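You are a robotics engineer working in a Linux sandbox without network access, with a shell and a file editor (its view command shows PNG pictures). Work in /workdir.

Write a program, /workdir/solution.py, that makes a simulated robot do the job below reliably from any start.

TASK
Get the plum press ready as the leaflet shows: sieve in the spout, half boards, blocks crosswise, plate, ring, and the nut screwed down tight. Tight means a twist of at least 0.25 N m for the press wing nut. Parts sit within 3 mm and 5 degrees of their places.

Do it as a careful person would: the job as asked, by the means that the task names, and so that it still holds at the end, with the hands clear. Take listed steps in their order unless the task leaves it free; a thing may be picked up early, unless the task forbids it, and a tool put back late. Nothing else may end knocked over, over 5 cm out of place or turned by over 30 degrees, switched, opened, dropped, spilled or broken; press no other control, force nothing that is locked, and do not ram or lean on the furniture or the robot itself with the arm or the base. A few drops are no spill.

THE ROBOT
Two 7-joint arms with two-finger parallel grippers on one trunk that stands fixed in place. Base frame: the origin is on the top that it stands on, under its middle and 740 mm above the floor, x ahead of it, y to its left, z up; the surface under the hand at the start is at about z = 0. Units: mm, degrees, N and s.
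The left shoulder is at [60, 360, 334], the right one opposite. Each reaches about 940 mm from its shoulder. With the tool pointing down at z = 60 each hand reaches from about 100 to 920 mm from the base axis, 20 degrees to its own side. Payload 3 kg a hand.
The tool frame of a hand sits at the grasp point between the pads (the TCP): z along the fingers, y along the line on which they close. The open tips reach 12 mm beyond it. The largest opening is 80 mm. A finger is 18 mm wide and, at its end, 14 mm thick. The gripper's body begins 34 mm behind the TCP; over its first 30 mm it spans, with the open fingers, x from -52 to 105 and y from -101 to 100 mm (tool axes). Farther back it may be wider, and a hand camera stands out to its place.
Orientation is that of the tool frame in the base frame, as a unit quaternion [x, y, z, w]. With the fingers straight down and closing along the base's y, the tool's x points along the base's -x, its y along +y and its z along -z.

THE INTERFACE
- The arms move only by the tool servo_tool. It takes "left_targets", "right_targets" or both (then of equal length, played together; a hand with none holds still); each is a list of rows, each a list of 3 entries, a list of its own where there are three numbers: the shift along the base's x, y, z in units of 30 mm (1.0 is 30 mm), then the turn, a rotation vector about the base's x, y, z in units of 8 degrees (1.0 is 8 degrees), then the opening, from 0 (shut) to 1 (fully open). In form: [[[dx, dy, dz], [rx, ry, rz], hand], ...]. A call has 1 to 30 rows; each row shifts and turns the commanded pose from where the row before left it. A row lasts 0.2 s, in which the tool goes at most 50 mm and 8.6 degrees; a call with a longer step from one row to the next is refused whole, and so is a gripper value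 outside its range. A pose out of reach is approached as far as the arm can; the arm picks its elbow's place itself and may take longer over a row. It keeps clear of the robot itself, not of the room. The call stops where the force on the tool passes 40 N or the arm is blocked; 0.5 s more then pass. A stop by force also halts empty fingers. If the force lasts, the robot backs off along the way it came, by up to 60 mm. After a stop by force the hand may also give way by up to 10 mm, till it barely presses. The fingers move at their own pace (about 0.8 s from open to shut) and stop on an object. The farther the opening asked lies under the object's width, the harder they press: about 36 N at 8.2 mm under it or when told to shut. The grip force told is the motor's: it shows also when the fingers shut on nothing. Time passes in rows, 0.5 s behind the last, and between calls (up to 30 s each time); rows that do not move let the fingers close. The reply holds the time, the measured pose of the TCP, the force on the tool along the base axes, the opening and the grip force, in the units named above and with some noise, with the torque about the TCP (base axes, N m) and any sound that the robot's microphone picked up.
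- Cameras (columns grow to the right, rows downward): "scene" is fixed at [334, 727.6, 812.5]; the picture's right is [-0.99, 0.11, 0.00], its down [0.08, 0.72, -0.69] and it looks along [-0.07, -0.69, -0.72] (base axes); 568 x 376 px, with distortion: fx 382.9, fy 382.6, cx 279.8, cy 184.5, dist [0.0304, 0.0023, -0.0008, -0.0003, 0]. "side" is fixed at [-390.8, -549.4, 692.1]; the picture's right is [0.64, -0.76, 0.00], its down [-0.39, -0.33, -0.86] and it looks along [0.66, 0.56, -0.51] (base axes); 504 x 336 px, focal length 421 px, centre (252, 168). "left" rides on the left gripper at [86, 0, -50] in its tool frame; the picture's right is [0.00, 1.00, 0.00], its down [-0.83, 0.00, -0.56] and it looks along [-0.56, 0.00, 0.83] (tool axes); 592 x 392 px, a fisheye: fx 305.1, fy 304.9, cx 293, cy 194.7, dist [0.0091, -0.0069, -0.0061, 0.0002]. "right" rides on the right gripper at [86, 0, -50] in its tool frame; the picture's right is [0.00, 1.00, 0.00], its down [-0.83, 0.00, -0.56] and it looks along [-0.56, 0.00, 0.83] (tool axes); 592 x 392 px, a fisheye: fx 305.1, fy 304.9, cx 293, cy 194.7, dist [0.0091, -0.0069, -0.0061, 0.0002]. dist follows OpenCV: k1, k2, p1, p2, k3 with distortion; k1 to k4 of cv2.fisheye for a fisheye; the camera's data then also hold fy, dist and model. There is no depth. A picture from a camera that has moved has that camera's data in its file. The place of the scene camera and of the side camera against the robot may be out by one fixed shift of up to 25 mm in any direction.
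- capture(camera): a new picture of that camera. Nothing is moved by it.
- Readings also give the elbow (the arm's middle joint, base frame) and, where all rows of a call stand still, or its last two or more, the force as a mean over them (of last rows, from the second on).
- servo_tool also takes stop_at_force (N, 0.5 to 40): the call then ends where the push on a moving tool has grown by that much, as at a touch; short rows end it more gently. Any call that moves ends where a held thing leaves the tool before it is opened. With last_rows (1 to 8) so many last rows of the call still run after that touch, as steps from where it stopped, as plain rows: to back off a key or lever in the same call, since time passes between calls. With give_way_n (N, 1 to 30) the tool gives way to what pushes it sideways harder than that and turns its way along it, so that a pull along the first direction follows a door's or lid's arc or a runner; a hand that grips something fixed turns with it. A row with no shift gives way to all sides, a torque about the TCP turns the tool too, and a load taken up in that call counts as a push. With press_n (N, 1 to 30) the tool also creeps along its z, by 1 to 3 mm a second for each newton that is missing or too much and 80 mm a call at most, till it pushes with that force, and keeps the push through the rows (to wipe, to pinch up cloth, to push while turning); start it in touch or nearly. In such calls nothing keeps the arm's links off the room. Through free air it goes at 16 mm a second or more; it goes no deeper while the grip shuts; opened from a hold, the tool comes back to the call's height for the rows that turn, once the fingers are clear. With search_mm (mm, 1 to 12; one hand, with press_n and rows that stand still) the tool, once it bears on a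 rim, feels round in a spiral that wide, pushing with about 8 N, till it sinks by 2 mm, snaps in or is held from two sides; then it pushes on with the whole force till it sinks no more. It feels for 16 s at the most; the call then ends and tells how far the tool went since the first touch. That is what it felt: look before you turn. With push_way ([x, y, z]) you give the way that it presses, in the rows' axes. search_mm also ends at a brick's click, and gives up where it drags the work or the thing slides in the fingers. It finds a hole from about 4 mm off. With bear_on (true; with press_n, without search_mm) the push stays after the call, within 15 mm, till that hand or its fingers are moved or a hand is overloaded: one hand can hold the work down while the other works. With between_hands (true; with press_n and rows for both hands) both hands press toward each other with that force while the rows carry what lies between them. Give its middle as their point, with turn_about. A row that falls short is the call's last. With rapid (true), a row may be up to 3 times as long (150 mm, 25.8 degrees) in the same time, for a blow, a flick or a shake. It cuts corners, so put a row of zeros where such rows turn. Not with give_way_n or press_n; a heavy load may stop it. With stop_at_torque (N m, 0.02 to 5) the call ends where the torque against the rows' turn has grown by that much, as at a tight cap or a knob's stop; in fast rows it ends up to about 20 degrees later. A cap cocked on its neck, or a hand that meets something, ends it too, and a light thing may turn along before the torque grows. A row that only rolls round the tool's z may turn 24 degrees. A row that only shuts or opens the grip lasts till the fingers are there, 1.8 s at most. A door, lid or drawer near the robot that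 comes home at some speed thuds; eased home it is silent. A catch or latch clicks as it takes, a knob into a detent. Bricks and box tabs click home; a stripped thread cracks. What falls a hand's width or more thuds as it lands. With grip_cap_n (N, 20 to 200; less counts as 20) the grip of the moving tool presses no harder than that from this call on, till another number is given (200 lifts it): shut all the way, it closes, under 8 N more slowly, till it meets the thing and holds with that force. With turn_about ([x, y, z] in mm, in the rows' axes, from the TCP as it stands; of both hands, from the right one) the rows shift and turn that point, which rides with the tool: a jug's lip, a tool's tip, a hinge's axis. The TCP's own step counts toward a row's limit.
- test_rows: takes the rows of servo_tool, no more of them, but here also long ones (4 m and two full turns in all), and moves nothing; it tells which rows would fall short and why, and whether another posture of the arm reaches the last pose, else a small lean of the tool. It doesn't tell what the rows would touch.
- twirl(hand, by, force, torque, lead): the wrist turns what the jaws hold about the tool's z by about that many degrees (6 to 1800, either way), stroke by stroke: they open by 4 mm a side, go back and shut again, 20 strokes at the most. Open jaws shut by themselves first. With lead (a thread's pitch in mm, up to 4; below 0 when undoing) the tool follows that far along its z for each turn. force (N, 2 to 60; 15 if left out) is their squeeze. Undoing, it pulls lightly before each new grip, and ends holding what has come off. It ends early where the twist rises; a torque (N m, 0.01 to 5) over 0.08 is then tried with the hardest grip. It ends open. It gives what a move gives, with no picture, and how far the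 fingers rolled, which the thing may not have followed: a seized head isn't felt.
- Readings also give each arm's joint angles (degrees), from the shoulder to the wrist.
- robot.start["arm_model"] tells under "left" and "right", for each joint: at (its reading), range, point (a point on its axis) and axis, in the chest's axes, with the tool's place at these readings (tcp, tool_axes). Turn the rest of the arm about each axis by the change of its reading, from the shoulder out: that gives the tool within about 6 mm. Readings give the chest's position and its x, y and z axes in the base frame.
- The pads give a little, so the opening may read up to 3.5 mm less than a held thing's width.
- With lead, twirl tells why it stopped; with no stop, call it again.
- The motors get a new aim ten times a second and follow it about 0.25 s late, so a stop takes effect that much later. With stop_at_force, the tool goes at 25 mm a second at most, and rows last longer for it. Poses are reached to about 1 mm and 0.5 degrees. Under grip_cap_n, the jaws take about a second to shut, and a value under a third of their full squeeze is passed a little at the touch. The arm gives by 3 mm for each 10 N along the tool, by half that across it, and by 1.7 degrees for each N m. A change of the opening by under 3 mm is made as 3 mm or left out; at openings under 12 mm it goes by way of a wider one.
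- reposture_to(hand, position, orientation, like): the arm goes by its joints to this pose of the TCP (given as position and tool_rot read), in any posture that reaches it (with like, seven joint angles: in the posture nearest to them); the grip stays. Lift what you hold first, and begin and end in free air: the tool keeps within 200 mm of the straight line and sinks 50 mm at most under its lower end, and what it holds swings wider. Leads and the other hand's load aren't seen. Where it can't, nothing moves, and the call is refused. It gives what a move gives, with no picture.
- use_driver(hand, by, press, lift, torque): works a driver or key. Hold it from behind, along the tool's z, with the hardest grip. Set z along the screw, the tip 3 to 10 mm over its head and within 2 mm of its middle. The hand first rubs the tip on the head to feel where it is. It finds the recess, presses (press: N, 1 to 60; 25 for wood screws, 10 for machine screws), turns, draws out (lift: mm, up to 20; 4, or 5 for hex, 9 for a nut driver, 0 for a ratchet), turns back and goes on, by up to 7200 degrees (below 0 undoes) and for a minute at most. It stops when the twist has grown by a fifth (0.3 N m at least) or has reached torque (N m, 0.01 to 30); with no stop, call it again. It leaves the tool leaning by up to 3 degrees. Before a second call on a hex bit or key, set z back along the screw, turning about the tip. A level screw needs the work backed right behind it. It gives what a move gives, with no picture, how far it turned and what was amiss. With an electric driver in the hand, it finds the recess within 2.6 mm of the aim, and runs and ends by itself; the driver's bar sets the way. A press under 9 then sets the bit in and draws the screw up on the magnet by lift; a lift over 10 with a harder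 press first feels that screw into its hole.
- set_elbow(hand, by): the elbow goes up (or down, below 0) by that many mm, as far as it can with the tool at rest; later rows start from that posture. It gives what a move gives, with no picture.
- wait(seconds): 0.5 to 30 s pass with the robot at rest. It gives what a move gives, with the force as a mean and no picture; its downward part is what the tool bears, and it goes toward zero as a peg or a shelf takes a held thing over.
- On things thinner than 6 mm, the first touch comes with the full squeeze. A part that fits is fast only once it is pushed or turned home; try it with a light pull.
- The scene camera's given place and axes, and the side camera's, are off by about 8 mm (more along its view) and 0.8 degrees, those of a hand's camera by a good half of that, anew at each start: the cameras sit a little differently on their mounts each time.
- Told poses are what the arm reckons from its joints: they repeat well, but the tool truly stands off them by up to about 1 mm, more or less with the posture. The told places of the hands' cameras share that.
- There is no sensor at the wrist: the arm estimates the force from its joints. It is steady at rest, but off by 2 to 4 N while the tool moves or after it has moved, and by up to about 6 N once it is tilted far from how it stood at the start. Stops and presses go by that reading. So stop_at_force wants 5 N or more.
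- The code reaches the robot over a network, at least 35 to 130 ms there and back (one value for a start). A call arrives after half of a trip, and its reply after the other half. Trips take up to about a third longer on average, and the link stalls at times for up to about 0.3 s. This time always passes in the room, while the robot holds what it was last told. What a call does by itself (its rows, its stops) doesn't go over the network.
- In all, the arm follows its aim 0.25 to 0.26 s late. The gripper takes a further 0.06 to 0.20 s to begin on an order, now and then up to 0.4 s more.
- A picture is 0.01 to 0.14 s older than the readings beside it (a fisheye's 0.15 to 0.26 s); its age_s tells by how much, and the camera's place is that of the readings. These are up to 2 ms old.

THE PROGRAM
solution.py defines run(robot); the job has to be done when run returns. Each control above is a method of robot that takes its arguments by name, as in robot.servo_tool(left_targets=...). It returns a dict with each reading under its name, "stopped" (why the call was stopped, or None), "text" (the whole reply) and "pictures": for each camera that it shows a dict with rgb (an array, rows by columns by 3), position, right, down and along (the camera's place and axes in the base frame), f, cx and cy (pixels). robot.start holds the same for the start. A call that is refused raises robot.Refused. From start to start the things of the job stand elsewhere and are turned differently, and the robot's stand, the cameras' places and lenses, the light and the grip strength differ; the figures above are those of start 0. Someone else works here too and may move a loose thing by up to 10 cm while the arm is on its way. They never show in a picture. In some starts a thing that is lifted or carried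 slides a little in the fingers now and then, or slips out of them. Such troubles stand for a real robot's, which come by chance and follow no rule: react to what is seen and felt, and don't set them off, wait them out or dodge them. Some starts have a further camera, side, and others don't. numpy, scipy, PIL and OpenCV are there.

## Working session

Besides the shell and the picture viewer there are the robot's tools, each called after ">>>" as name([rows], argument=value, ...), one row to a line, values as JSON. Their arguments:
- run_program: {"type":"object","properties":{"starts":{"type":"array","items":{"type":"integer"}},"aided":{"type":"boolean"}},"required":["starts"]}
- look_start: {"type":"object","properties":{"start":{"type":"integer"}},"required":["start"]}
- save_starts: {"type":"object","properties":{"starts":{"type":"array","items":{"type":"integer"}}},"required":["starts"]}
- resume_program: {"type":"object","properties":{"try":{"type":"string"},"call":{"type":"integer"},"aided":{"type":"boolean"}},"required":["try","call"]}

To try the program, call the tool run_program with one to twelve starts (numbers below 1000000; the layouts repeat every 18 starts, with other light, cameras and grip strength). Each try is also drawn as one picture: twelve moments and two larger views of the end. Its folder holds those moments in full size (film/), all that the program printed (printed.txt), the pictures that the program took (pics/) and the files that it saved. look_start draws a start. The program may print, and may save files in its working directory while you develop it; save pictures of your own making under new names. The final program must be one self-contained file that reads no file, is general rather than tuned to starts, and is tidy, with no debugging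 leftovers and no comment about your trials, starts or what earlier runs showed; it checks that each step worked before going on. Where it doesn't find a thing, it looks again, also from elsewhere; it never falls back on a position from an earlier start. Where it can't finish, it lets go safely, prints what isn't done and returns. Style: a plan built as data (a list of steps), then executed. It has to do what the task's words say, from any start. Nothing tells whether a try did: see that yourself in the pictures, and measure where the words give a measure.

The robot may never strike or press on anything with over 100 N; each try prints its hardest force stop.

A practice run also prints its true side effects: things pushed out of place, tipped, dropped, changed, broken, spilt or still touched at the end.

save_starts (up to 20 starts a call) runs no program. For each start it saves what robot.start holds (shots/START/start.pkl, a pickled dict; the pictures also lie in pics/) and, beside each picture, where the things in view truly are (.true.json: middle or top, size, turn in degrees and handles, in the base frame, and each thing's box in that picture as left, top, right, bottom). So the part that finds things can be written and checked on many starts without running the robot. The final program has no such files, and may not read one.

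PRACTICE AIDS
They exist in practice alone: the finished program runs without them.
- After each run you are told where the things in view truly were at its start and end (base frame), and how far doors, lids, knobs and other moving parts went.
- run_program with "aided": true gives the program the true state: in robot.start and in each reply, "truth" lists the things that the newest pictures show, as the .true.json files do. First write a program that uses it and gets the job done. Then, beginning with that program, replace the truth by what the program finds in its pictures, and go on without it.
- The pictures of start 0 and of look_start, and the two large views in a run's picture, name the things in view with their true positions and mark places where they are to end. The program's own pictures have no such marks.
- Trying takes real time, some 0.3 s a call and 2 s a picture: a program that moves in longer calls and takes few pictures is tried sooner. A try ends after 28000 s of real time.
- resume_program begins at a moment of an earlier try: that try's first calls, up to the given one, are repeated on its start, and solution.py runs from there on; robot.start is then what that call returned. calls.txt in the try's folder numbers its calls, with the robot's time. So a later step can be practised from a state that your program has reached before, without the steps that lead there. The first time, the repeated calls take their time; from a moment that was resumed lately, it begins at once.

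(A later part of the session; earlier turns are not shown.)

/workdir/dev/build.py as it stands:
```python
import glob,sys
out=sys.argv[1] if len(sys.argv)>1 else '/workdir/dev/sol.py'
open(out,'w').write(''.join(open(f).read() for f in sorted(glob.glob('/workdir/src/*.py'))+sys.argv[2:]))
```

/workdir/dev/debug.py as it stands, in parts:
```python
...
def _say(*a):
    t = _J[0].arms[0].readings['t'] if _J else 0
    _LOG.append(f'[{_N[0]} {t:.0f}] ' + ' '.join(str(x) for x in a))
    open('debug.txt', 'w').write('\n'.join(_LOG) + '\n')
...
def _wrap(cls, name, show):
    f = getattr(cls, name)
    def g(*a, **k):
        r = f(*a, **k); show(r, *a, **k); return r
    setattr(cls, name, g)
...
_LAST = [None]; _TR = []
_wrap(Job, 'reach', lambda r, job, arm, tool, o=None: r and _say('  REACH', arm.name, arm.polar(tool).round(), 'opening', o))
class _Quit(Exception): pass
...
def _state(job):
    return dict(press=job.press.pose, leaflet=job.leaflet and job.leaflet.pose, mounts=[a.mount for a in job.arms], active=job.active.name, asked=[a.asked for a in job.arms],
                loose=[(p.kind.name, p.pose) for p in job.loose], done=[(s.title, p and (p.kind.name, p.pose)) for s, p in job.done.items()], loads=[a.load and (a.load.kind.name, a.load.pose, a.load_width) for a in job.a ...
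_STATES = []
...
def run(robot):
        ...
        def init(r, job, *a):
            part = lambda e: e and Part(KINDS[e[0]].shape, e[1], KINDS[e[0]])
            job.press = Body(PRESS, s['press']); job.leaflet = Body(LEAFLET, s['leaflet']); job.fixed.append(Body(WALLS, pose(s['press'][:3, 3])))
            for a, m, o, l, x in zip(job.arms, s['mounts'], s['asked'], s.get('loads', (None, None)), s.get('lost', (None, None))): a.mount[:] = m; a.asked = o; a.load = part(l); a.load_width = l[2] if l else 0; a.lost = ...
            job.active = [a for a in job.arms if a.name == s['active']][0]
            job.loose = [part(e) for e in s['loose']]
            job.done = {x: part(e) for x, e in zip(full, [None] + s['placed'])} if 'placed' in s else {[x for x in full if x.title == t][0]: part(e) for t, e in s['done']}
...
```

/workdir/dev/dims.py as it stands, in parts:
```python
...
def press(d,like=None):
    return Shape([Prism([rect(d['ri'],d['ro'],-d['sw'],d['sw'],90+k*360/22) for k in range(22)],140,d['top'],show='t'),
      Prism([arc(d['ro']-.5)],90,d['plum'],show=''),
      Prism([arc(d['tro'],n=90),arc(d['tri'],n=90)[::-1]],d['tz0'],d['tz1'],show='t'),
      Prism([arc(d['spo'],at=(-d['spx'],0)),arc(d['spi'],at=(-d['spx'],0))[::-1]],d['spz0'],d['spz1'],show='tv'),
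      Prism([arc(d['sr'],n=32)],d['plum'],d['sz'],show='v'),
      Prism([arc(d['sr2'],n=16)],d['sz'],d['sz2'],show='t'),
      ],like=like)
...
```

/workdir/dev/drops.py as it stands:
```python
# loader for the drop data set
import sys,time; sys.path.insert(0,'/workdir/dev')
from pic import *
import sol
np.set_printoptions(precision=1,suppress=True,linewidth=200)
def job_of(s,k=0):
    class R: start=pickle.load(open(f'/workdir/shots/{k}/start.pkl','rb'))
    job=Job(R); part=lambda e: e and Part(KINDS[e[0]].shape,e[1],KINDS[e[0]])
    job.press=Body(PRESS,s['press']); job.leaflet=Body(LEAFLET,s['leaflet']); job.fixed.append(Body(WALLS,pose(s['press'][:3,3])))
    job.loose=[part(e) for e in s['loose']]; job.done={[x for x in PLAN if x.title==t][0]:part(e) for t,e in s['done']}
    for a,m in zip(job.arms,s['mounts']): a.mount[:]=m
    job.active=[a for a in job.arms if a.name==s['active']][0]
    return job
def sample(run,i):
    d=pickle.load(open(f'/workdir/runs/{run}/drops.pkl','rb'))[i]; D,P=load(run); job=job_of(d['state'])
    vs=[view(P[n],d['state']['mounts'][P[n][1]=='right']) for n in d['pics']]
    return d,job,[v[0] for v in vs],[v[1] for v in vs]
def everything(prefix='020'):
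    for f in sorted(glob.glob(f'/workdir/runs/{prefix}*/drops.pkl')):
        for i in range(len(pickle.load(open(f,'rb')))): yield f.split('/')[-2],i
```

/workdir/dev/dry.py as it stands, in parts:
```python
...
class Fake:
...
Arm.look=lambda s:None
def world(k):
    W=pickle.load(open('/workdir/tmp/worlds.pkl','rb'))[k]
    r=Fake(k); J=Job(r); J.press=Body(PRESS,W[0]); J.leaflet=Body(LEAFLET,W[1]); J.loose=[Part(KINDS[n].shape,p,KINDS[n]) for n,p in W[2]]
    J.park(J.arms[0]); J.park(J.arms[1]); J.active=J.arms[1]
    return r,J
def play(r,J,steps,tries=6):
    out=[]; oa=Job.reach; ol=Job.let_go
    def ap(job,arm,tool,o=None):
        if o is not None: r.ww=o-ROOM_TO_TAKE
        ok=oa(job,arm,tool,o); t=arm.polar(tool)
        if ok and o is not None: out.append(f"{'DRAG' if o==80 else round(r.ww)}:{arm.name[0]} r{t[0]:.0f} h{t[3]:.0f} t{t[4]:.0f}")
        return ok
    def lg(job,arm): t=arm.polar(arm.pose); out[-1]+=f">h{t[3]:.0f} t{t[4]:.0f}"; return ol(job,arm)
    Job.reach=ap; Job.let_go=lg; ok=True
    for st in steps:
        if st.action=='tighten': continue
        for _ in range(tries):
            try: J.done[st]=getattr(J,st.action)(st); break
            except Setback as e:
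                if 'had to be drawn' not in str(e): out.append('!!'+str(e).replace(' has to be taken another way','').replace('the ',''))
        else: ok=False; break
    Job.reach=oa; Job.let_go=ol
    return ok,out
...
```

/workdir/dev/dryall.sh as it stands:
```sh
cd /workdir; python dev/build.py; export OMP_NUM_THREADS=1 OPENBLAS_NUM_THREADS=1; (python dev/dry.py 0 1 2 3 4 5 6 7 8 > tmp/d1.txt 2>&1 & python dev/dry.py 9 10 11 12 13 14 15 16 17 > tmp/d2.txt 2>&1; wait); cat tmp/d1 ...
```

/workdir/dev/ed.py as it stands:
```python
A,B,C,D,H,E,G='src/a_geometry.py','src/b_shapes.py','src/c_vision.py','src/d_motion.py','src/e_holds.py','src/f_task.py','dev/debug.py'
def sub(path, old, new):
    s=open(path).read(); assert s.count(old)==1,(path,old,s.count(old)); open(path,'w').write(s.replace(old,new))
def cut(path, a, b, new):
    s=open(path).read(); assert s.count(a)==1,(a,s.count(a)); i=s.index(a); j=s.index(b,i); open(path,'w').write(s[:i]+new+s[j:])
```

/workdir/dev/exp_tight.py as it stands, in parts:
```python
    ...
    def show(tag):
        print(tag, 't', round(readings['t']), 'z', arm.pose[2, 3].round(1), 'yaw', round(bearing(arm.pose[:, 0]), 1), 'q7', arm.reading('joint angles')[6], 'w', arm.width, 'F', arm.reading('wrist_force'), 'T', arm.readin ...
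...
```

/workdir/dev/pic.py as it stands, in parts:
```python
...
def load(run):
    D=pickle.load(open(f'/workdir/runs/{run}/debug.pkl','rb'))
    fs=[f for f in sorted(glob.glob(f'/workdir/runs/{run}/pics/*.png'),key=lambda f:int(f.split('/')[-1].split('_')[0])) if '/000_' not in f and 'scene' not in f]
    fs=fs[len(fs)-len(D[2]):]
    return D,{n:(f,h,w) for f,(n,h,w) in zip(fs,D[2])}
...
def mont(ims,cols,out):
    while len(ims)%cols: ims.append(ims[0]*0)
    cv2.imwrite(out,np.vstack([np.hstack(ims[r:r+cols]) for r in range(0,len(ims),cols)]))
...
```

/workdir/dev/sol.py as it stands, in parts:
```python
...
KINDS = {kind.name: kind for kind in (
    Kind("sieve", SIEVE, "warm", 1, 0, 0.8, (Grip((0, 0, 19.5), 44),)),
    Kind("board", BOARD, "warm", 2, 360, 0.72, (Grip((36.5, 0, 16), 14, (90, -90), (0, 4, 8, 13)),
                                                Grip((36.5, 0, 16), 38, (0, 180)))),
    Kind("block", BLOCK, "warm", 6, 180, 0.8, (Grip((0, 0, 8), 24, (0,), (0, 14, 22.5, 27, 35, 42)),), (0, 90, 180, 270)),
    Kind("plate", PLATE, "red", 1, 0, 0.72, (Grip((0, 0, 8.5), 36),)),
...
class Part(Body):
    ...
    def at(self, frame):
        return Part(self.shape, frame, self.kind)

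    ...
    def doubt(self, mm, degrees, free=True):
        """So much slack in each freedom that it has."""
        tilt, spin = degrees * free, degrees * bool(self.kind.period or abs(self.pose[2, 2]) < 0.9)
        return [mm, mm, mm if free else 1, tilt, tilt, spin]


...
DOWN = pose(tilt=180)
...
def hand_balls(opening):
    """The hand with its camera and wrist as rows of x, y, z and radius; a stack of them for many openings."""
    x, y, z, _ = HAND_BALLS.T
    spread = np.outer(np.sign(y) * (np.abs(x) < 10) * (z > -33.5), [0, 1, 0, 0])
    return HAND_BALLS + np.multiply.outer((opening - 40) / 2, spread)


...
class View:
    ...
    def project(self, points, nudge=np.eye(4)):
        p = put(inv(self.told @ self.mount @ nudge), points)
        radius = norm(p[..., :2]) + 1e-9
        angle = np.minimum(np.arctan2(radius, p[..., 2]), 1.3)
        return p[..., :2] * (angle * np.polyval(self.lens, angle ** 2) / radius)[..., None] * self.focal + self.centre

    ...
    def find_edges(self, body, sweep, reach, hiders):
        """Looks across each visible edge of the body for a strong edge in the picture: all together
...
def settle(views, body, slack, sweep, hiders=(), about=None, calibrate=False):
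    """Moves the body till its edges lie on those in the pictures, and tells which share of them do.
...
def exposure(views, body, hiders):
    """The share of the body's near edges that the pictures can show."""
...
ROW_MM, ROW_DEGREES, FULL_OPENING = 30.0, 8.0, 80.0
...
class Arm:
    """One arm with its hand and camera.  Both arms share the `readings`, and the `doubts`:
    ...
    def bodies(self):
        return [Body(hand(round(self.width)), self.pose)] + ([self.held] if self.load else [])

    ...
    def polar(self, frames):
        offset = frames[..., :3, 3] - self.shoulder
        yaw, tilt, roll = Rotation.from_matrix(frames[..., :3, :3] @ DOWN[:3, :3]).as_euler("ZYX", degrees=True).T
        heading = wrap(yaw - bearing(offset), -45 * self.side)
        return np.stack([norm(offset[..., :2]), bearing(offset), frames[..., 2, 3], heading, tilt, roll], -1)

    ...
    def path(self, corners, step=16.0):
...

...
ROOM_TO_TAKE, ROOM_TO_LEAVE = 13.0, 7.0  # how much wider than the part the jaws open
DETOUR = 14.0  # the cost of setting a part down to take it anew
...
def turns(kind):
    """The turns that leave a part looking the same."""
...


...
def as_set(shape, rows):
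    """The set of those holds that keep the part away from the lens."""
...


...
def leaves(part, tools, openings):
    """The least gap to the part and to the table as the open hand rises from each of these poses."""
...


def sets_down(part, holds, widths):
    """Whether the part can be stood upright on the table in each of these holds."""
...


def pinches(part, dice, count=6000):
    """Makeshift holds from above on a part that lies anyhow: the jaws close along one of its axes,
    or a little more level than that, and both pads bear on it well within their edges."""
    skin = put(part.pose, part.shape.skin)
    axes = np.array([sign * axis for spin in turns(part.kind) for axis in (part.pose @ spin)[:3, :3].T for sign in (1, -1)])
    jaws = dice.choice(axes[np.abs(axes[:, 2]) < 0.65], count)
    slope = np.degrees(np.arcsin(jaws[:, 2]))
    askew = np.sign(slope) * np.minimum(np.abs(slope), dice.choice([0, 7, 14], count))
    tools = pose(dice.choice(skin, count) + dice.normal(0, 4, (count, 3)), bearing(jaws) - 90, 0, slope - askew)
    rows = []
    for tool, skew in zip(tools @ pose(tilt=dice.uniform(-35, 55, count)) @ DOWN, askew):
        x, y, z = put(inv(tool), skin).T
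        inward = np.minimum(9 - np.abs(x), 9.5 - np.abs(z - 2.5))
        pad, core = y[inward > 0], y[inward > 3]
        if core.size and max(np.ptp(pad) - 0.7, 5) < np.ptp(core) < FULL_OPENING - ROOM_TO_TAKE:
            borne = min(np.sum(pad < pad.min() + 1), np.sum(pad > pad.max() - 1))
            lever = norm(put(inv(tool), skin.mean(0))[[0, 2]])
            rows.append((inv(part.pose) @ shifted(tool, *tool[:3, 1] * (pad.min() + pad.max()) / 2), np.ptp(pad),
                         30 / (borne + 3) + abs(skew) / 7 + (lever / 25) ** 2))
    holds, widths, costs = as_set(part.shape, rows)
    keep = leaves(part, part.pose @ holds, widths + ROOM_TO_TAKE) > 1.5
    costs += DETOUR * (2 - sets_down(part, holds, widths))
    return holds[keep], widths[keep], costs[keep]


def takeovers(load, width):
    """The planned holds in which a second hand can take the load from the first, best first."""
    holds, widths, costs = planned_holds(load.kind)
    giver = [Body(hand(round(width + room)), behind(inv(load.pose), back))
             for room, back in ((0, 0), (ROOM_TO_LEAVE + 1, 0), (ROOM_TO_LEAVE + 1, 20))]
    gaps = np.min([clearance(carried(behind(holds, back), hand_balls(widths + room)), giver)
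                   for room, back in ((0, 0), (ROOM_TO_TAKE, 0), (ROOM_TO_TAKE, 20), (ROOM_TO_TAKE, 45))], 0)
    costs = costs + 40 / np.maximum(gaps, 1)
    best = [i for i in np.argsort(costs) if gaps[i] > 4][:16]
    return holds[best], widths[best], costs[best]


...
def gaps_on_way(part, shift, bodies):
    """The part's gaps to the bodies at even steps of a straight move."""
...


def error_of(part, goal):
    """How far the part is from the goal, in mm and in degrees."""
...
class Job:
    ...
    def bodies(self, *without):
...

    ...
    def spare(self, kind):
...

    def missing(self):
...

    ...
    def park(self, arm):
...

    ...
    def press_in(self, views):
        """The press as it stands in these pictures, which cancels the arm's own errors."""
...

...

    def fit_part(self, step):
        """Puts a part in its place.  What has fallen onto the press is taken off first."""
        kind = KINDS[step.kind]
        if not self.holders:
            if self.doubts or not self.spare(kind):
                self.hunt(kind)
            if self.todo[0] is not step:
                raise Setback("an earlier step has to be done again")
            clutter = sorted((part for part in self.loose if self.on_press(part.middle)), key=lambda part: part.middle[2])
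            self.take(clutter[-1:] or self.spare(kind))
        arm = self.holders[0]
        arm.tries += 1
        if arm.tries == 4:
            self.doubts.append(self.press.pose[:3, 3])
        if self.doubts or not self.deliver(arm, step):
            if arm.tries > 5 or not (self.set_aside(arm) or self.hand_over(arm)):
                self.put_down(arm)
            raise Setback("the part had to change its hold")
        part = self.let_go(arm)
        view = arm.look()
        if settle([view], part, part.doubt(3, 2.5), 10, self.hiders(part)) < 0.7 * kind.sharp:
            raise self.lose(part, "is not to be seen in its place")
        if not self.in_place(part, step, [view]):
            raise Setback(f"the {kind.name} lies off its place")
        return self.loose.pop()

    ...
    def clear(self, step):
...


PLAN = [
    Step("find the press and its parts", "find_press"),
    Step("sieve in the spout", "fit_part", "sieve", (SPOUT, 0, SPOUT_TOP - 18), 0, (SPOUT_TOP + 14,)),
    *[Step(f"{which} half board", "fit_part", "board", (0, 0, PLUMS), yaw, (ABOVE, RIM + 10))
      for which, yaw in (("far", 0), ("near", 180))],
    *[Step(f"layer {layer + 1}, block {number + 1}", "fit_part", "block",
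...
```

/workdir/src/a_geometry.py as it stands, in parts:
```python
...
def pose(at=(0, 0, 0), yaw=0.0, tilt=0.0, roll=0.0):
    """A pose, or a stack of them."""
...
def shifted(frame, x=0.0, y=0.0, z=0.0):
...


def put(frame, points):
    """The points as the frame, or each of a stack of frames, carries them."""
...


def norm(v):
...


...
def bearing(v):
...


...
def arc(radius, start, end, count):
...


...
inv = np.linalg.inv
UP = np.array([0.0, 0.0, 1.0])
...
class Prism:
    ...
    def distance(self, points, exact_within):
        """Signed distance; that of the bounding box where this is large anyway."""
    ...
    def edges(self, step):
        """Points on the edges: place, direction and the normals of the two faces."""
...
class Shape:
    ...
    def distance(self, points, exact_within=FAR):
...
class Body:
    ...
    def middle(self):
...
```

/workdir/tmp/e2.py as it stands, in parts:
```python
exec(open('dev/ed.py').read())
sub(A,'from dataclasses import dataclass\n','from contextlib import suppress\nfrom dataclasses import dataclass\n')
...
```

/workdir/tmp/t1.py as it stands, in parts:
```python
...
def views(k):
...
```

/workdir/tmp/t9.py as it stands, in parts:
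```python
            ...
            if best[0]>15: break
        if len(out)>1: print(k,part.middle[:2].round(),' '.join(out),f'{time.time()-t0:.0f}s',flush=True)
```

```bash
cd /workdir && cat > tmp/e3.py <<'E'
exec(open('dev/ed.py').read())
sub(G,"_wrap(Job, 'reach', lambda r, job, arm, tool, o=None: r and _say('  REACH', arm.name, arm.polar(tool).round(), 'opening', o))",
"""_wrap(Job, 'reach', lambda r, job, arm, tool, o=None, **k: r and _say('  REACH', arm.name, arm.polar(tool).round(), 'opening', o))
def _desc(p): return f'{p.kind.name} {p.middle.round()} tilt {np.degrees(np.arccos(np.clip(p.pose[2, 2], -1, 1))):.0f}'
def _pre(cls, name, show):
    f = getattr(cls, name)
    def g(*a, **k): show(*a, **k); return f(*a, **k)
    setattr(cls, name, g)
_pre(Job, 'inspect', lambda job, spot: _say('  INSPECT', spot.round(), [k.name for k in job.missing()]))
_wrap(Job, 'forget', lambda r, job, p: _say('  FORGET', _desc(p)))
_pre(Job, 'undo', lambda job, p: p in job.placed and _say('  UNDO', _desc(p)))
_pre(Job, 'put_down', lambda job, arm: _say('  PUT_DOWN'))
_wrap(Job, 'set_aside', lambda r, job, arm: _say('  SET_ASIDE', r))
_wrap(Job, 'hand_over', lambda r, job, arm: _say('  HAND_OVER', r))
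_wrap(Job, 'meetings', lambda r, job, g, t: _say('  MEETINGS', len(r), [(g.polar(x[0]).round(), t.polar(x[0] @ g.load.pose @ x[1]).round()) for x in r[:1]]))
_wrap(Job, 'approach', lambda r, job, parts, room: _say('  GRASP', room, r and (_desc(r.part), round(r.width, 1), round(r.cost, 1))))
_fs = find_stray
def find_stray(*a):
    global settle
    keep = settle; settle = _settle
    try: r = _fs(*a)
    finally: settle = keep
    _say('  STRAY', a[2].name, r[0] and _desc(r[0]), round(r[1]), [(e['centre'], e['tilt']) for n, t in _TR[-5:-4] for e in t if r[0] and norm(e['centre'] - r[0].middle) < 20])
    if r[0]: _ST.append((a[0][0].n, a[2].name, r[0].pose, r[0].pose, 2, a[0][0].mount.copy()))
    return r""")
sub(G,"active=job.active.name, ","aside=[a.aside for a in job.arms], doubts=list(job.doubts), ")
sub(G,", lost=[a.lost and (a.lost.kind.name, a.lost.pose) for a in job.arms])",")")
sub(G,"""for a, m, o, l, x in zip(job.arms, s['mounts'], s['asked'], s.get('loads', (None, None)), s.get('lost', (None, None))): a.mount[:] = m; a.asked = o; a.load = part(l); a.load_width = l[2] if l else 0; a.lost = part(x)
            job.active = [a for a in job.arms if a.name == s['active']][0]
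""","""for i, (a, m, o, l) in enumerate(zip(job.arms, s['mounts'], s['asked'], s.get('loads', (None, None)))): a.mount[:] = m; a.asked = o; a.load = part(l); a.load_width = l[2] if l else 0; a.aside = s['aside'][i] if 'aside' in s else a.name != s['active']
            job.doubts += s.get('doubts', []) + [part(x).middle for x in s.get('lost', []) if x]
""")
sub('dev/drops.py',"job=Job(R);","job=Job(R,PLAN);")
sub('dev/drops.py',"    job.active=[a for a in job.arms if a.name==s['active']][0]\n","    for i,a in enumerate(job.arms): a.aside=s['aside'][i] if 'aside' in s else a.name!=s['active']\n")
sub('dev/dry.py',"J=Job(r);","J=Job(r,PLAN); J.done[PLAN[0]]=None;")
sub('dev/dry.py',"    J.park(J.arms[0]); J.park(J.arms[1]); J.active=J.arms[1]\n","    for a in J.arms: a.aside=False; J.park(a)\n")
sub('dev/dry.py',"def ap(job,arm,tool,o=None):","def ap(job,arm,tool,o=None,**k):")
sub('dev/dry.py',"ok=oa(job,arm,tool,o);","ok=oa(job,arm,tool,o,**k);")
sub('dev/dry.py',"def lg(job,arm):","def lg(job,arm,*a):")
sub('dev/dry.py',"return ol(job,arm)","return ol(job,arm,*a)")
sub('dev/dry.py',"if o is not None: r.ww=o-ROOM_TO_TAKE","if o is not None: r.ww=o-ROOM[0]")
sub('dev/dry.py',"def world(k):","ROOM=[13]\n_ap=Job.approach\ndef _ap2(j,p,room): ROOM[0]=room; return _ap(j,p,room)\nJob.approach=_ap2\ndef world(k):")
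sub('dev/dry.py',"' has to be taken another way',''","'part had to change its hold','REGRASP'")
E
python tmp/e3.py; cat dev/dryall.sh; export OMP_NUM_THREADS=1 OPENBLAS_NUM_THREADS=1; (python dev/dry.py 0 & python dev/dry.py 5; wait)
```

```text
cd /workdir; python dev/build.py; export OMP_NUM_THREADS=1 OPENBLAS_NUM_THREADS=1; (python dev/dry.py 0 1 2 3 4 5 6 7 8 > tmp/d1.txt 2>&1 & python dev/dry.py 9 10 11 12 13 14 15 16 17 > tmp/d2.txt 2>&1; wait); cat tmp/d1.txt tmp/d2.txt
5 OK 356 36 44:r r370 h-41 t30>h86 t30 | 14:l r604 h-22 t38>h-41 t38 | 14:l r498 h-13 t20>h17 t20 | !!REGRASP | 38:l r393 h-73 t-30>h55 t-30 | 24:l r332 h23 t38>h52 t38 | 24:l r351 h21 t38>h47 t38 | 24:l r208 h11 t45>h-39 t45 | 24:l r441 h46 t30>h-33 t30 | 24:l r259 h32 t20>h52 t20 | 24:r r477 h99 t30>h-51 t30 | 36:r r168 h4 t52>h9 t52 | 34:r r312 h5 t30>h-6 t30 | 58:r r475 h-28 t30>h39 t30
0 OK 379 56 44:r r280 h-64 t38>h79 t38 | 14:l r593 h-18 t38>h-36 t38 | 38:r r221 h140 t-30>h-60 t-30 | 24:l r316 h13 t38>h56 t38 | 24:l r196 h25 t45>h51 t45 | 24:l r339 h22 t30>h-35 t30 | 24:l r235 h31 t45>h-28 t45 | 24:r r575 h95 t20>h-50 t20 | 24:l r236 h-85 t34>h29 t34 | !!REGRASP | 24:l r294 h24 t30>h51 t30 | 36:r r177 h-21 t52>h4 t52 | 34:r r205 h-7 t40>h4 t40 | 58:r r503 h-18 t10>h34 t10
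```

```bash
cd /workdir && cat > tmp/t30.py <<'E'
# exposure/fit of known parts in the crosses
import sys; sys.path.insert(0,'dev')
from drops import *
me,n=int(sys.argv[1]),int(sys.argv[2]); out=[]
for j,(run,i) in enumerate(list(everything('020'))+list(everything('022'))):
    if j%n!=me: continue
    try: d,job,views,_=sample(run,i)
    except Exception as e: print(run,i,e); continue
    if len(views)<5: continue
    try:
        p=pickle.load(open(f'tmp/found_{run}_{i}.pkl','rb'))
    except Exception: p=None
    if p is not None:
        if isinstance(p,tuple): p=p[-1]
        if isinstance(p,np.ndarray): job.loose.append(Part(KINDS[d['kind']].shape,p,KINDS[d['kind']]))
    for part in job.loose+job.placed:
        ex=exposure(views,part,job.bodies(part))
        if ex>0.3:
            seen=part.at(part.pose); fit=settle(views,seen,part.doubt(3,3,not part.flat),4,job.bodies(part))
            tr=min([norm(np.array(e['centre'])-seen.middle) for e in d['truth'] if part.kind.name in e['name']],default=99)
            st=[s for s,p in job.done.items() if p is part]
            err=error_of(seen,job.press_in(views)@st[0].place) if st else (0,0)
            out.append((run,i,part.kind.name,bool(st),ex,fit,tr,*err,norm((part.middle-d['spot'])[:2]),d['kind']))
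pickle.dump(out,open(f'tmp/t30_{me}.pkl','wb'))
E
cat tmp/ev.py | head -30; export OMP_NUM_THREADS=1 OPENBLAS_NUM_THREADS=1; time (python tmp/t30.py 0 2 & python tmp/t30.py 1 2; wait); python - <<'E'
import pickle,numpy as np
R=pickle.load(open('/workdir/tmp/t30_0.pkl','rb'))+pickle.load(open('/workdir/tmp/t30_1.pkl','rb'))
sharp=dict(sieve=.8,board=.72,block=.8,plate=.72,ring=.58,nut=.58)
for k in sharp:
  for pl in (False,True):
    r=[x for x in R if x[2]==k and x[3]==pl and x[4]>.5]
    if r: print(k,pl,len(r),'fit',np.quantile([x[5] for x in r],[0,.05,.25,.5]).round(2),'err',np.quantile([x[7] for x in r],[.5,.9,1]).round(1),np.quantile([x[8] for x in r],[.5,.9,1]).round(1))
for x in R:
    if x[4]>.5 and (x[5]<.8*sharp[x[2]] or x[7]>2.2 or x[8]>3.5): print([round(v,2) if isinstance(v,float) else v for v in map(lambda v: float(v) if isinstance(v,np.floating) else v,x)])
E
```

```text
import sys; sys.path.insert(0,'/workdir/dev')
from drops import *
import os
def tiltof(p): return np.degrees(np.arccos(np.clip(p[2,2],-1,1)))
todo=(list(everything('020'))+list(everything('022')))[int(sys.argv[1])::int(sys.argv[2])]
for run,i in todo:
    d,job,vs,rgb=sample(run,i); kind=KINDS[d['kind']]; t=time.time()
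    if not vs: continue
    f=f'tmp/cl_{run}_{i}.npy'
    if not os.path.exists(f): np.save(f,edge_cloud(vs))
    P=np.load(f); dice=np.random.default_rng(0); out=[]; fs=[]
    for k in range(len(d['new']) or 1):
        p=find_stray(vs,P,kind,job.bodies(),dice)
        if not p: break
        job.loose.append(p); fs.append(p.pose)
        e=[(norm(p.middle-e['centre']),abs(tiltof(p.pose)-e['tilt']) if kind.name!='ring' else min(abs(tiltof(p.pose)-e['tilt']),abs(180-tiltof(p.pose)-e['tilt'])),e) for e in d['truth'] if d['kind'] in e['name']]; e=min(e,key=lambda x:x[0]) if e else (99,99,0)
        out.append('ok' if e[0]<2.5 and e[1]<4 else f"BAD({e[0]:.0f}mm,{e[1]:.0f}deg,z{p.middle[2]:.0f}t{tiltof(p.pose):.0f},d{norm((p.middle-d['spot'])[:2]):.0f})")
    pickle.dump(fs,open(f'tmp/found_{run}_{i}.pkl','wb'))
    near=[f"z{e['centre'][2]:.0f}t{e['tilt']}d{norm((np.array(e['centre'])-d['spot'])[:2]):.0f}" for e in d['new']]
    print(run[2]+':'+run[9:],i,kind.name,*near,'->',*out,f'{time.time()-t:.0f}s',flush=True)
sieve True 21 fit [0.9  0.92 0.96 0.98] err [1.1 1.4 1.9] [0.8 1.4 2.2]
board False 46 fit [0.7  0.85 0.89 0.93] err [0. 0. 0.] [0. 0. 0.]
board True 19 fit [0.52 0.65 0.75 0.81] err [1.  1.3 1.5] [0.9 1.5 1.5]
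block False 151 fit [0.28 0.84 0.88 0.91] err [0. 0. 0.] [0. 0. 0.]
block True 33 fit [0.43 0.46 0.59 0.85] err [1.3 2.8 3.5] [1.2 3.8 4.6]
plate False 31 fit [0.31 0.78 0.85 0.88] err [0. 0. 0.] [0. 0. 0.]
ring False 44 fit [0.75 0.8  0.84 0.86] err [0. 0. 0.] [0. 0. 0.]
nut False 55 fit [0.62 0.66 0.74 0.78] err [0. 0. 0.] [0. 0. 0.]
['020_start0', 0, 'block', True, 0.88, 0.63, 1.5, 0.81, 0.84, 32.2, 'block']
['020_start0', 4, 'block', True, 0.88, 0.61, 1.44, 0.98, 0.38, 32.2, 'nut']
['020_start0', 4, 'block', True, 0.91, 0.61, 1.31, 0.38, 3.04, 31.6, 'nut']
['020_start1', 0, 'block', True, 0.79, 0.55, 1.64, 2.47, 3.42, 31.34, 'block']
['020_start1', 0, 'block', True, 0.73, 0.55, 0.61, 2.64, 3.8, 32.2, 'block']
['020_start1', 0, 'block', True, 0.92, 0.46, 3.93, 3.01, 2.58, 31.87, 'block']
['020_start1', 2, 'block', True, 0.53, 0.71, 0.42, 2.53, 2.66, 225.94, 'block']
['020_start1', 6, 'block', True, 0.79, 0.59, 1.21, 2.43, 2.64, 31.34, 'nut']
['020_start1', 6, 'block', True, 0.73, 0.58, 0.5, 2.63, 3.71, 32.2, 'nut']
['020_start1', 6, 'block', True, 0.92, 0.43, 4.93, 2.87, 3.74, 31.87, 'nut']
['020_start11', 0, 'block', True, 0.94, 0.9, 0.72, 1.21, 4.06, 32.22, 'block']
['020_start11', 0, 'block', True, 0.97, 0.92, 1.12, 3.51, 2.95, 31.77, 'block']
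['020_start11', 2, 'block', False, 1.0, 0.28, 12.02, 0, 0, 41.5, 'block']
['020_start15', 0, 'plate', False, 0.81, 0.31, 19.54, 0, 0, 2.98, 'ring']
['020_start1', 3, 'block', True, 0.78, 0.53, 1.93, 2.53, 3.91, 31.34, 'plate']
['020_start1', 3, 'block', True, 0.76, 0.57, 0.55, 2.59, 4.56, 32.2, 'plate']
['020_start1', 3, 'block', True, 0.95, 0.46, 2.86, 3.18, 0.97, 31.87, 'plate']
['020_start7', 5, 'board', True, 0.53, 0.52, 0.33, 0.36, 0.73, 187.95, 'block']
real	1m25.291s
user	2m21.381s
sys	0m0.802s
```

```bash
cd /workdir && cat > tmp/t31.py <<'E'
import sys; sys.path.insert(0,'dev')
from drops import *
ims=[]
for a in sys.argv[1:]:
    run,i=a.split(':'); d,job,views,rgb=sample(run,int(i)); sc=3
    for k in (0,2):
        im=cv2.resize(rgb[k][...,::-1].copy(),None,fx=sc,fy=sc,interpolation=cv2.INTER_CUBIC)
        for part in job.placed:
            if part.kind.name=='block':
                seen=part.at(part.pose); fit=settle(views,seen,part.doubt(3,3),4,job.bodies(part))
                e=views[k].find_edges(seen,0,2,job.bodies(part))
                if e is None: continue
                px=views[k].project(put(seen.pose,e[0]))
                for (x,y),s,f in zip((px+.5)*sc-.5,e[4],norm(e[1]-px)): cv2.circle(im,(int(x),int(y)),1,(0,255,0) if s>7 and f<1 else (255,0,255),-1)
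        c=(views[k].project(put(job.press.pose,200*UP)[None])[0]*sc).astype(int)
        ims.append(im[max(c[1]-230,0):max(c[1]-230,0)+460,c[0]-260:c[0]+260])
mont(ims,2,'tmp/o.png')
E
python tmp/t31.py 020_start1:0 020_start11:0
```

```text
(no output)
```

View /workdir/tmp/o.png

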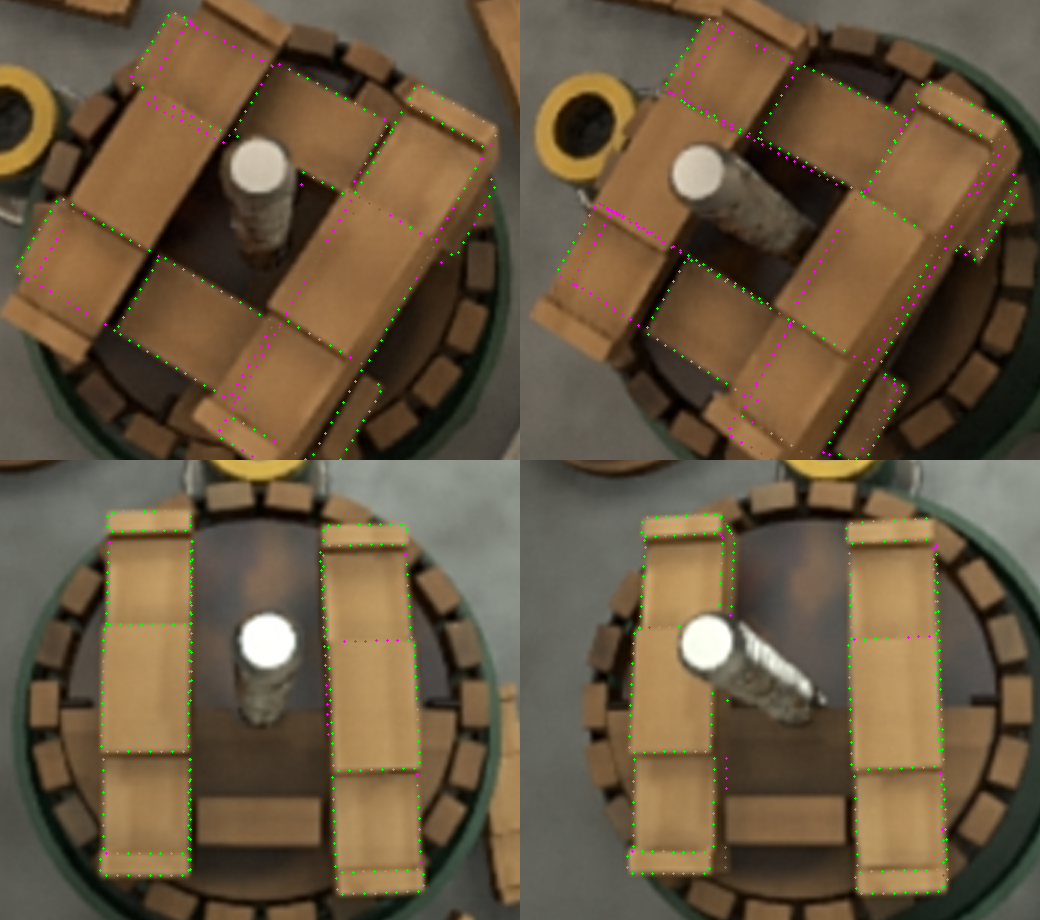

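```bash
cd /workdir && cat > dev/tipped.py <<'E'
# offline: parts tipped over at random spots -> can the planner get them in place?
import sys; sys.path.insert(0,'/workdir/dev'); argv=sys.argv[1:]; sys.argv=sys.argv[:1]
from dry import *
import dry
CASES={'bs':('block',0,90),'bf':('block',0,180),'of':('board',-27.4,180),'ss':('sieve',0,70),'sf':('sieve',0,180),'nf':('nut',0,180),'rs':('ring',0,90),'pf':('plate',0,180)}
def trial(case,seed):
    rng=np.random.default_rng(seed); r,J=world(seed%18); name,tilt,roll=CASES[case]; kind=KINDS[name]
    steps=[s for s in PLAN if s.kind==name and s.action=='fit_part']; step=steps[rng.integers(len(steps))]
    for s in PLAN[1:PLAN.index(step)]:
        p=J.spare(KINDS[s.kind])[0]; J.loose.remove(p); p.pose=J.press.pose@s.place; J.done[s]=p
    part=J.spare(kind)[0]
    for p in J.spare(kind)[1:]: J.loose.remove(p); J.fixed.append(p)
    J.missing=lambda:[]
    while 1:
        f=pose(J.press.pose[:3,3]+[rng.uniform(-150,200),rng.uniform(-330,330),0],rng.uniform(0,360),tilt,roll)
        part.pose=shifted(f,z=-put(f,part.shape.skin)[:,2].min())
        if min(b.distance(part.points).min() for b in J.bodies(part))>2: break
    out=[f'{case} {seed} at {(part.middle-J.press.pose[:3,3])[:2].round()}']; t0=time.time()
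    oc=Arm.catch
    def catch(arm,p,hold,w): r.ww=w; out.append(f'{arm.name[0]}{w:.0f}{arm.polar(arm.pose)[[0,2,3,4,5]].round().astype(int).tolist()}'); return oc(arm,p,hold,w)
    Arm.catch=catch; ok=False
    for _ in range(6):
        try: J.fit_part(step); ok=True; break
        except Setback as e:
            out.append(str(e)[-16:])
            if part not in J.loose and not J.holders and not J.spare(kind): J.doubts.clear(); J.loose.append(part)
    Arm.catch=oc
    print('OK  ' if ok else 'FAIL',*out,f'{time.time()-t0:.0f}s',flush=True)
for a in argv:
    c,lo,hi=a.split(':')
    for s in range(int(lo),int(hi)): trial(c,s)
E
export OMP_NUM_THREADS=1 OPENBLAS_NUM_THREADS=1; time (python dev/tipped.py bs:0:4 of:0:4 sf:0:3 > tmp/a.txt 2>&1 & python dev/tipped.py bf:0:4 ss:0:4 nf:0:3 > tmp/b.txt 2>&1; wait); cat tmp/a.txt tmp/b.txt
```

```text
Still running in the background as job /tmp/bash_jobs.1000/6f54102aa85e (pid 6709).
```

```bash
cd /workdir && cat tmp/a.txt tmp/b.txt
```

```text
OK   bs 0 at [ -54. -314.] r22[189, 33, -8, 44, 0] l24[299, 362, 19, 70, -12]  change its hold 16s
OK   bs 1 at [ 179. -245.] r22[535, 17, -48, 20, 0] l24[654, 341, -47, 3, -24]  change its hold 20s
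OK   bs 2 at [-40. 198.] l22[260, 21, 71, 47, 0] r24[712, 402, 54, -4, -55]  change its hold 24s
OK   bs 3 at [-73. 208.] l22[299, 19, 72, 36, 0] r24[350, 152, 53, 11, 92]  change its hold 28s
OK   of 0 at [ 157. -355.] r58[386, 28, 26, 42, -18] l38[290, 391, -8, 53, -104]  change its hold  change its hold l38[345, 30, -75, -30, 0] 23s
OK   of 1 at [ 215. -246.] r58[559, 28, 38, 26, -15] l38[655, 342, 53, 50, -77]  change its hold  change its hold l38[328, 30, 12, 45, 0] 31s
OK   of 2 at [-150. -177.] r59[211, 27, 88, 30, 15] l38[680, 358, -24, -49, -31]  change its hold  change its hold l14[295, 30, 77, 38, 0] 29s
OK   bf 0 at [135. 272.] l24[371, 22, -126, 52, 0] r24[459, 217, 18, 71, 63]  change its hold  change its hold r24[380, 22, -77, 30, 0] 35s
OK   bf 1 at [ 183. -235.] r24[546, 16, -49, 27, 0] l24[636, 180, 18, -4, -66]  change its hold 23s
OK   bf 2 at [-46. 207.] l24[249, 20, 70, 47, 0] r24[488, 302, 3, 53, 55]  change its hold  change its hold r24[419, 22, -78, 30, 0] 40s
OK   bf 3 at [-67. 199.] l24[308, 22, 73, 47, 0] r24[350, 337, -18, 56, 45]  change its hold 21s
OK   ss 0 at [-151.  195.] r44[547, 30, -13, -17, -15] 4s
OK   ss 1 at [ 40. 289.] l44[344, 36, -51, 39, 0]  change its hold l44[294, 33, 14, 52, 0] 35s
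OK   ss 2 at [ -71. -138.] l44[527, 27, -68, 37, 18]  change its hold l44[334, 33, -25, 30, 0] 35s
OK   ss 3 at [  59. -255.] r44[364, 25, 55, 40, 0]  change its hold r44[358, 33, 3, 38, 0] 22s
OK   nf 0 at [  73. -152.] r58[374, 17, -108, 49, 0] l58[692, 291, -89, -23, 20]  change its hold 21s
OK   nf 1 at [ 29. 297.] l58[330, 17, 37, 28, 0] r58[317, 245, -35, -29, 124]  change its hold 21s
OK   nf 2 at [-118.   66.] wn into the open r10[474, 21, 94, 21, 0] l58[241, 431, -20, 34, -121]  change its hold 142s
```

```bash
cd /workdir && cat tmp/a.txt | tail -4; kill -- -$(cat /tmp/bash_jobs.1000/6f54102aa85e/pid); cat > tmp/t32.py <<'E'
import sys,time; sys.path.insert(0,'dev')
from sol import *
CASES={'bs':('block',0,90),'bf':('block',0,180),'of':('board',-27.4,180),'ss':('sieve',0,70),'sf':('sieve',0,180),'nf':('nut',0,180),'rs':('ring',0,90),'pf':('plate',0,180),'bu':('block',0,0),'ou':('board',0,0),'pu':('plate',0,0)}
for c,(name,tilt,roll) in CASES.items():
    k=KINDS[name]; f=pose((0,0,0),0,tilt,roll); p=Part(k.shape,shifted(f,z=-put(f,k.shape.skin)[:,2].min()),k); t=time.time()
    try: h,w,co=pinches(p,np.random.default_rng(0))
    except Exception as e: print(c,repr(e)); continue
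    print(c,len(h),np.unique((w/4).round()*4,return_counts=True),np.quantile(co,[0,.1,.5,.9]).round(1) if len(h) else 0,round(time.time()-t,1), np.sort(put(f,k.shape.skin)[:,2])[[0,10,30,100]].round(1))
E
python tmp/t32.py
```

```text
OK   bs 3 at [-73. 208.] l22[299, 19, 72, 36, 0] r24[350, 152, 53, 11, 92]  change its hold 28s
OK   of 0 at [ 157. -355.] r58[386, 28, 26, 42, -18] l38[290, 391, -8, 53, -104]  change its hold  change its hold l38[345, 30, -75, -30, 0] 23s
OK   of 1 at [ 215. -246.] r58[559, 28, 38, 26, -15] l38[655, 342, 53, 50, -77]  change its hold  change its hold l38[328, 30, 12, 45, 0] 31s
OK   of 2 at [-150. -177.] r59[211, 27, 88, 30, 15] l38[680, 358, -24, -49, -31]  change its hold  change its hold l14[295, 30, 77, 38, 0] 29s
bs 900 (array([16., 24.]), array([ 87, 813])) [28.4 28.7 30.2 33.2] 7.5 [-12. -12. -12. -12.]
bf 984 (array([24.]), array([984])) [28.3 28.6 29.7 32.7] 8.6 [-22. -22. -22. -22.]
of 20 (array([56., 60.]), array([ 4, 16])) [31.9 32.1 32.6 33.2] 8.3 [-11.1 -11.1 -11.  -10.6]
ss 1100 (array([12., 28., 32., 44.]), array([  9, 440, 220, 431])) [14.5 28.5 29.5 31.2] 4.1 [-14.7 -14.4 -13.8 -12.6]
sf 706 (array([32., 44.]), array([477, 229])) [28.5 28.8 29.1 29.7] 4.1 [-29. -29. -29. -29.]
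nf 1069 (array([ 8., 12., 28., 32., 60.]), array([ 84,   1,   2,  18, 964])) [28.4 28.6 29.1 30. ] 15.6 [-24. -24. -24. -24.]
rs 2129 (array([ 8., 32.]), array([1677,  452])) [28.4 28.5 28.8 29.8] 3.9 [-17.  -16.9 -16.8 -14.9]
pf 0 (array([], dtype=float64), array([], dtype=int64)) 0 1.0 [-21. -21. -21. -21.]
bu 883 (array([24.]), array([883])) [14.4 14.7 15.7 19. ] 7.8 [-0. -0. -0. -0.]
ou 280 (array([12., 36., 52., 56.]), array([ 42,  54,   4, 180])) [15.  15.3 15.8 16.8] 8.0 [-0. -0. -0. -0.]
pu 77 (array([36.]), array([77])) [15.  15.2 15.5 16.2] 0.7 [-0. -0. -0. -0.]
```

```bash
cd /workdir && cat > tmp/e4.py <<'E'
exec(open('dev/ed.py').read())
cut(H,'def pinches(','def takeovers(','''def pinches(part, dice, count=40000):
    """Makeshift holds from above on a part that lies anyhow: the jaws close along one of its axes,
    or a little more level than that, and both pads bear on it well within their edges."""
    skin = put(part.pose, part.shape.skin)
    axes = np.array([sign * axis for spin in turns(part.kind) for axis in (part.pose @ spin)[:3, :3].T for sign in (1, -1)])
    jaws = dice.choice(axes[np.abs(axes[:, 2]) < 0.65], count)
    slope = np.degrees(np.arcsin(jaws[:, 2]))
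    askew = np.sign(slope) * np.minimum(np.abs(slope), dice.choice([0, 7, 14], count))
    tools = pose(dice.choice(skin, count) + dice.normal(0, 4, (count, 3)), bearing(jaws) - 90, 0, slope - askew)

    def pinch(tool, skew):
        x, y, z = put(inv(tool), skin).T
        inward = np.minimum(9 - np.abs(x), 9.5 - np.abs(z - 2.5))
        pad, core = y[inward > 0], y[inward > 3]
        if not core.size or not max(np.ptp(pad) - 0.7, 5) < np.ptp(core) < FULL_OPENING - ROOM_TO_TAKE:
            return None
        borne = min(np.sum(pad < pad.min() + 1), np.sum(pad > pad.max() - 1))
        cost = 30 / (borne + 3) + abs(skew) / 7 + (np.hypot(x.mean(), z.mean()) / 25) ** 2
        return inv(part.pose) @ tool @ pose((0, (pad.min() + pad.max()) / 2, 0)), np.ptp(pad), cost

    rows = filter(None, map(pinch, tools @ pose(tilt=dice.uniform(-35, 55, count)) @ DOWN, askew))
    holds, widths, costs = as_set(part.shape, islice(rows, 600))
    keep = leaves(part, part.pose @ holds, widths + ROOM_TO_TAKE) > 1.5
    return holds[keep], widths[keep], (costs + DETOUR * (2 - sets_down(part, holds, widths)))[keep]


''')
E
python tmp/e4.py; python dev/build.py; export OMP_NUM_THREADS=1 OPENBLAS_NUM_THREADS=1; python tmp/t32.py
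```

```text
bs 182 (array([16., 24.]), array([ 23, 159])) [28.4 28.6 29.8 33.1] 1.8 [-12. -12. -12. -12.]
bf 200 (array([24.]), array([200])) [28.3 28.6 29.7 32.8] 1.7 [-22. -22. -22. -22.]
of 10 (array([60.]), array([10])) [31.9 31.9 32.4 33. ] 6.1 [-11.1 -11.1 -11.  -10.6]
ss 274 (array([28., 32., 44.]), array([ 98,  57, 119])) [14.5 16.1 29.6 31.1] 0.8 [-14.7 -14.4 -13.8 -12.6]
sf 190 (array([32., 44.]), array([130,  60])) [28.5 28.8 29.2 29.8] 1.0 [-29. -29. -29. -29.]
nf 180 (array([ 8., 32., 60.]), array([ 14,   3, 163])) [28.4 28.6 29.2 30. ] 2.2 [-24. -24. -24. -24.]
rs 281 (array([ 8., 32.]), array([210,  71])) [28.4 28.5 28.8 29.9] 0.7 [-17.  -16.9 -16.8 -14.9]
pf 0 (array([], dtype=float64), array([], dtype=int64)) 0 2.3 [-21. -21. -21. -21.]
bu 199 (array([24.]), array([199])) [14.4 14.6 15.5 19. ] 1.2 [-0. -0. -0. -0.]
ou 154 (array([12., 36., 56.]), array([36, 23, 95])) [14.9 15.3 15.9 16.8] 2.9 [-0. -0. -0. -0.]
pu 398 (array([36.]), array([398])) [14.9 15.1 15.5 16.1] 2.1 [-0. -0. -0. -0.]
```

```bash
cd /workdir && cat > tmp/e4.py <<'E'
exec(open('dev/ed.py').read())
cut(H,'''        borne = min(''','''    rows = filter(''','''        tool = tool @ pose((0, (pad.min() + pad.max()) / 2, 0))
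        if put(tool, hand_balls(np.ptp(pad) + ROOM_TO_TAKE)[:, :3])[:, 2].min() < 1.5:
            return None
        borne = min(np.sum(pad < pad.min() + 1), np.sum(pad > pad.max() - 1))
        return inv(part.pose) @ tool, np.ptp(pad), 30 / (borne + 3) + abs(skew) / 7 + (np.hypot(x.mean(), z.mean()) / 25) ** 2

''')
sub(H,'islice(rows, 600)','islice(rows, 400)')
sub(H,'count=40000','count=60000')
E
python tmp/e4.py; python dev/build.py; export OMP_NUM_THREADS=1 OPENBLAS_NUM_THREADS=1; python tmp/t32.py; timeout 400 python dev/tipped.py of:3:4 & timeout 400 python dev/tipped.py sf:0:3; wait
```

```text
bs 337 (array([16., 24.]), array([ 32, 305])) [28.4 28.6 29.8 33.1] 0.9 [-12. -12. -12. -12.]
bf 345 (array([24.]), array([345])) [28.4 28.6 29.6 32.6] 0.9 [-22. -22. -22. -22.]
of 166 (array([56., 60.]), array([ 49, 117])) [30.8 31.9 32.4 33.1] 4.9 [-11.1 -11.1 -11.  -10.6]
ss 393 (array([12., 28., 32., 44.]), array([  2, 148,  72, 171])) [14.5 28.5 29.4 31.1] 0.8 [-14.7 -14.4 -13.8 -12.6]
sf 383 (array([32., 44.]), array([255, 128])) [28.5 28.8 29.1 29.7] 0.8 [-29. -29. -29. -29.]
nf 390 (array([ 8., 28., 32., 60.]), array([ 29,   1,   8, 352])) [28.5 28.6 29.1 30. ] 1.5 [-24. -24. -24. -24.]
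rs 400 (array([ 8., 32.]), array([312,  88])) [28.4 28.5 28.8 30.1] 0.5 [-17.  -16.9 -16.8 -14.9]
pf ValueError('not enough values to unpack (expected 3, got 0)')
bu 358 (array([24.]), array([358])) [14.4 14.6 15.6 19.1] 1.1 [-0. -0. -0. -0.]
ou 321 (array([12., 36., 56.]), array([ 43,  49, 229])) [14.9 15.2 15.8 16.7] 2.6 [-0. -0. -0. -0.]
pu 266 (array([36.]), array([266])) [14.9 15.1 15.5 16.2] 2.2 [-0. -0. -0. -0.]
OK   sf 0 at [-144.  207.] l31[186, 28, -32, 39, 0] r44[262, 251, 16, 40, 110]  change its hold 11s
OK   sf 1 at [ 182. -124.] r31[615, 25, -7, 3, 0] l44[660, 266, -30, 27, 118]  change its hold 9s
OK   sf 2 at [-118.   66.] r31[448, 30, 38, 23, 0] l44[280, 364, 30, -50, -120]  change its hold 9s
```

```bash
cd /workdir && cat > tmp/t33.py <<'E'
import sys; sys.path.insert(0,'/workdir/dev'); a=sys.argv[1]; sys.argv=sys.argv[:1]
from tipped import *
T=time.time()
def tr(cls,name,show=lambda r:''):
    f=getattr(cls,name)
    def g(*a,**k):
        t=time.time(); r=f(*a,**k); print(f'{time.time()-T:.0f}',name,f'{time.time()-t:.1f}s',show(r),flush=True); return r
    setattr(cls,name,g)
tr(Job,'grasps',lambda r:(len(r),[(g.arm.name,round(g.cost,1),g.part.middle.round()) for g in r[:1]])); tr(sol,'leads_on',lambda r:r); tr(Job,'reach',lambda r:r); tr(Job,'meetings',len); tr(Arm,'routes',len)
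c,s=a.split(':'); trial(c,int(s))
E
export OMP_NUM_THREADS=1 OPENBLAS_NUM_THREADS=1; timeout 200 python tmp/t33.py of:3 | head -70
```

```text
0 routes 0.1s 2
0 routes 0.0s 2
1 grasps 0.3s (0, [])
5 grasps 4.7s (0, [])
10 grasps 4.5s (0, [])
59 grasps 0.3s (0, [])
63 grasps 4.4s (0, [])
63 grasps 0.3s (0, [])
67 grasps 4.2s (0, [])
72 grasps 4.2s (0, [])
117 grasps 0.3s (0, [])
122 grasps 4.6s (0, [])
122 grasps 0.3s (0, [])
126 grasps 4.4s (0, [])
131 grasps 4.5s (0, [])
180 grasps 0.3s (0, [])
185 grasps 4.8s (0, [])
185 grasps 0.3s (0, [])
190 grasps 5.0s (0, [])
195 grasps 5.1s (0, [])
```

```bash
cd /workdir && cat >> dev/tipped.py <<'E'
def plan_view(J,out,extra=()):
    im=np.full((900,1400,3),255,np.uint8)
    for b in J.bodies()+list(extra):
        for x,y,z in b.points: cv2.circle(im,(int(700-y),int(750-x)),1,(0,0,255) if isinstance(b,Part) and not b.upright else (0,120,0) if isinstance(b,Part) else (90,90,90),-1)
    cv2.imwrite(out,im[100:,200:1200])
E
cat > tmp/t34.py <<'E'
import sys; sys.path.insert(0,'/workdir/dev'); a=sys.argv[1]; sys.argv=sys.argv[:1]
from tipped import *
def take(J,parts):
    plan_view(J,'tmp/o.png'); part=parts[0]; others=J.bodies(part)
    shifts = [np.r_[way, 0] for length in (35, 70, 105, 140) for way in arc(length, 0, 360, 17)[:-1]]
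    print([(s.round()[:2].tolist()) for s in shifts if (gaps := gaps_on_way(part, s, others)).min() > min(gaps[0] - 0.5, 4) and gaps[-1] > 8])
    sys.exit()
Job.take=take
c,s=a.split(':'); trial(c,int(s))
E
python tmp/t34.py of:3
```

```text
[[35.0, 0.0], [32.0, 13.0], [25.0, 25.0], [-0.0, -35.0], [13.0, -32.0], [25.0, -25.0], [32.0, -13.0], [70.0, 0.0], [65.0, 27.0], [49.0, 49.0], [49.0, -49.0], [65.0, -27.0], [97.0, 40.0], [74.0, 74.0], [74.0, -74.0], [99.0, -99.0]]
```

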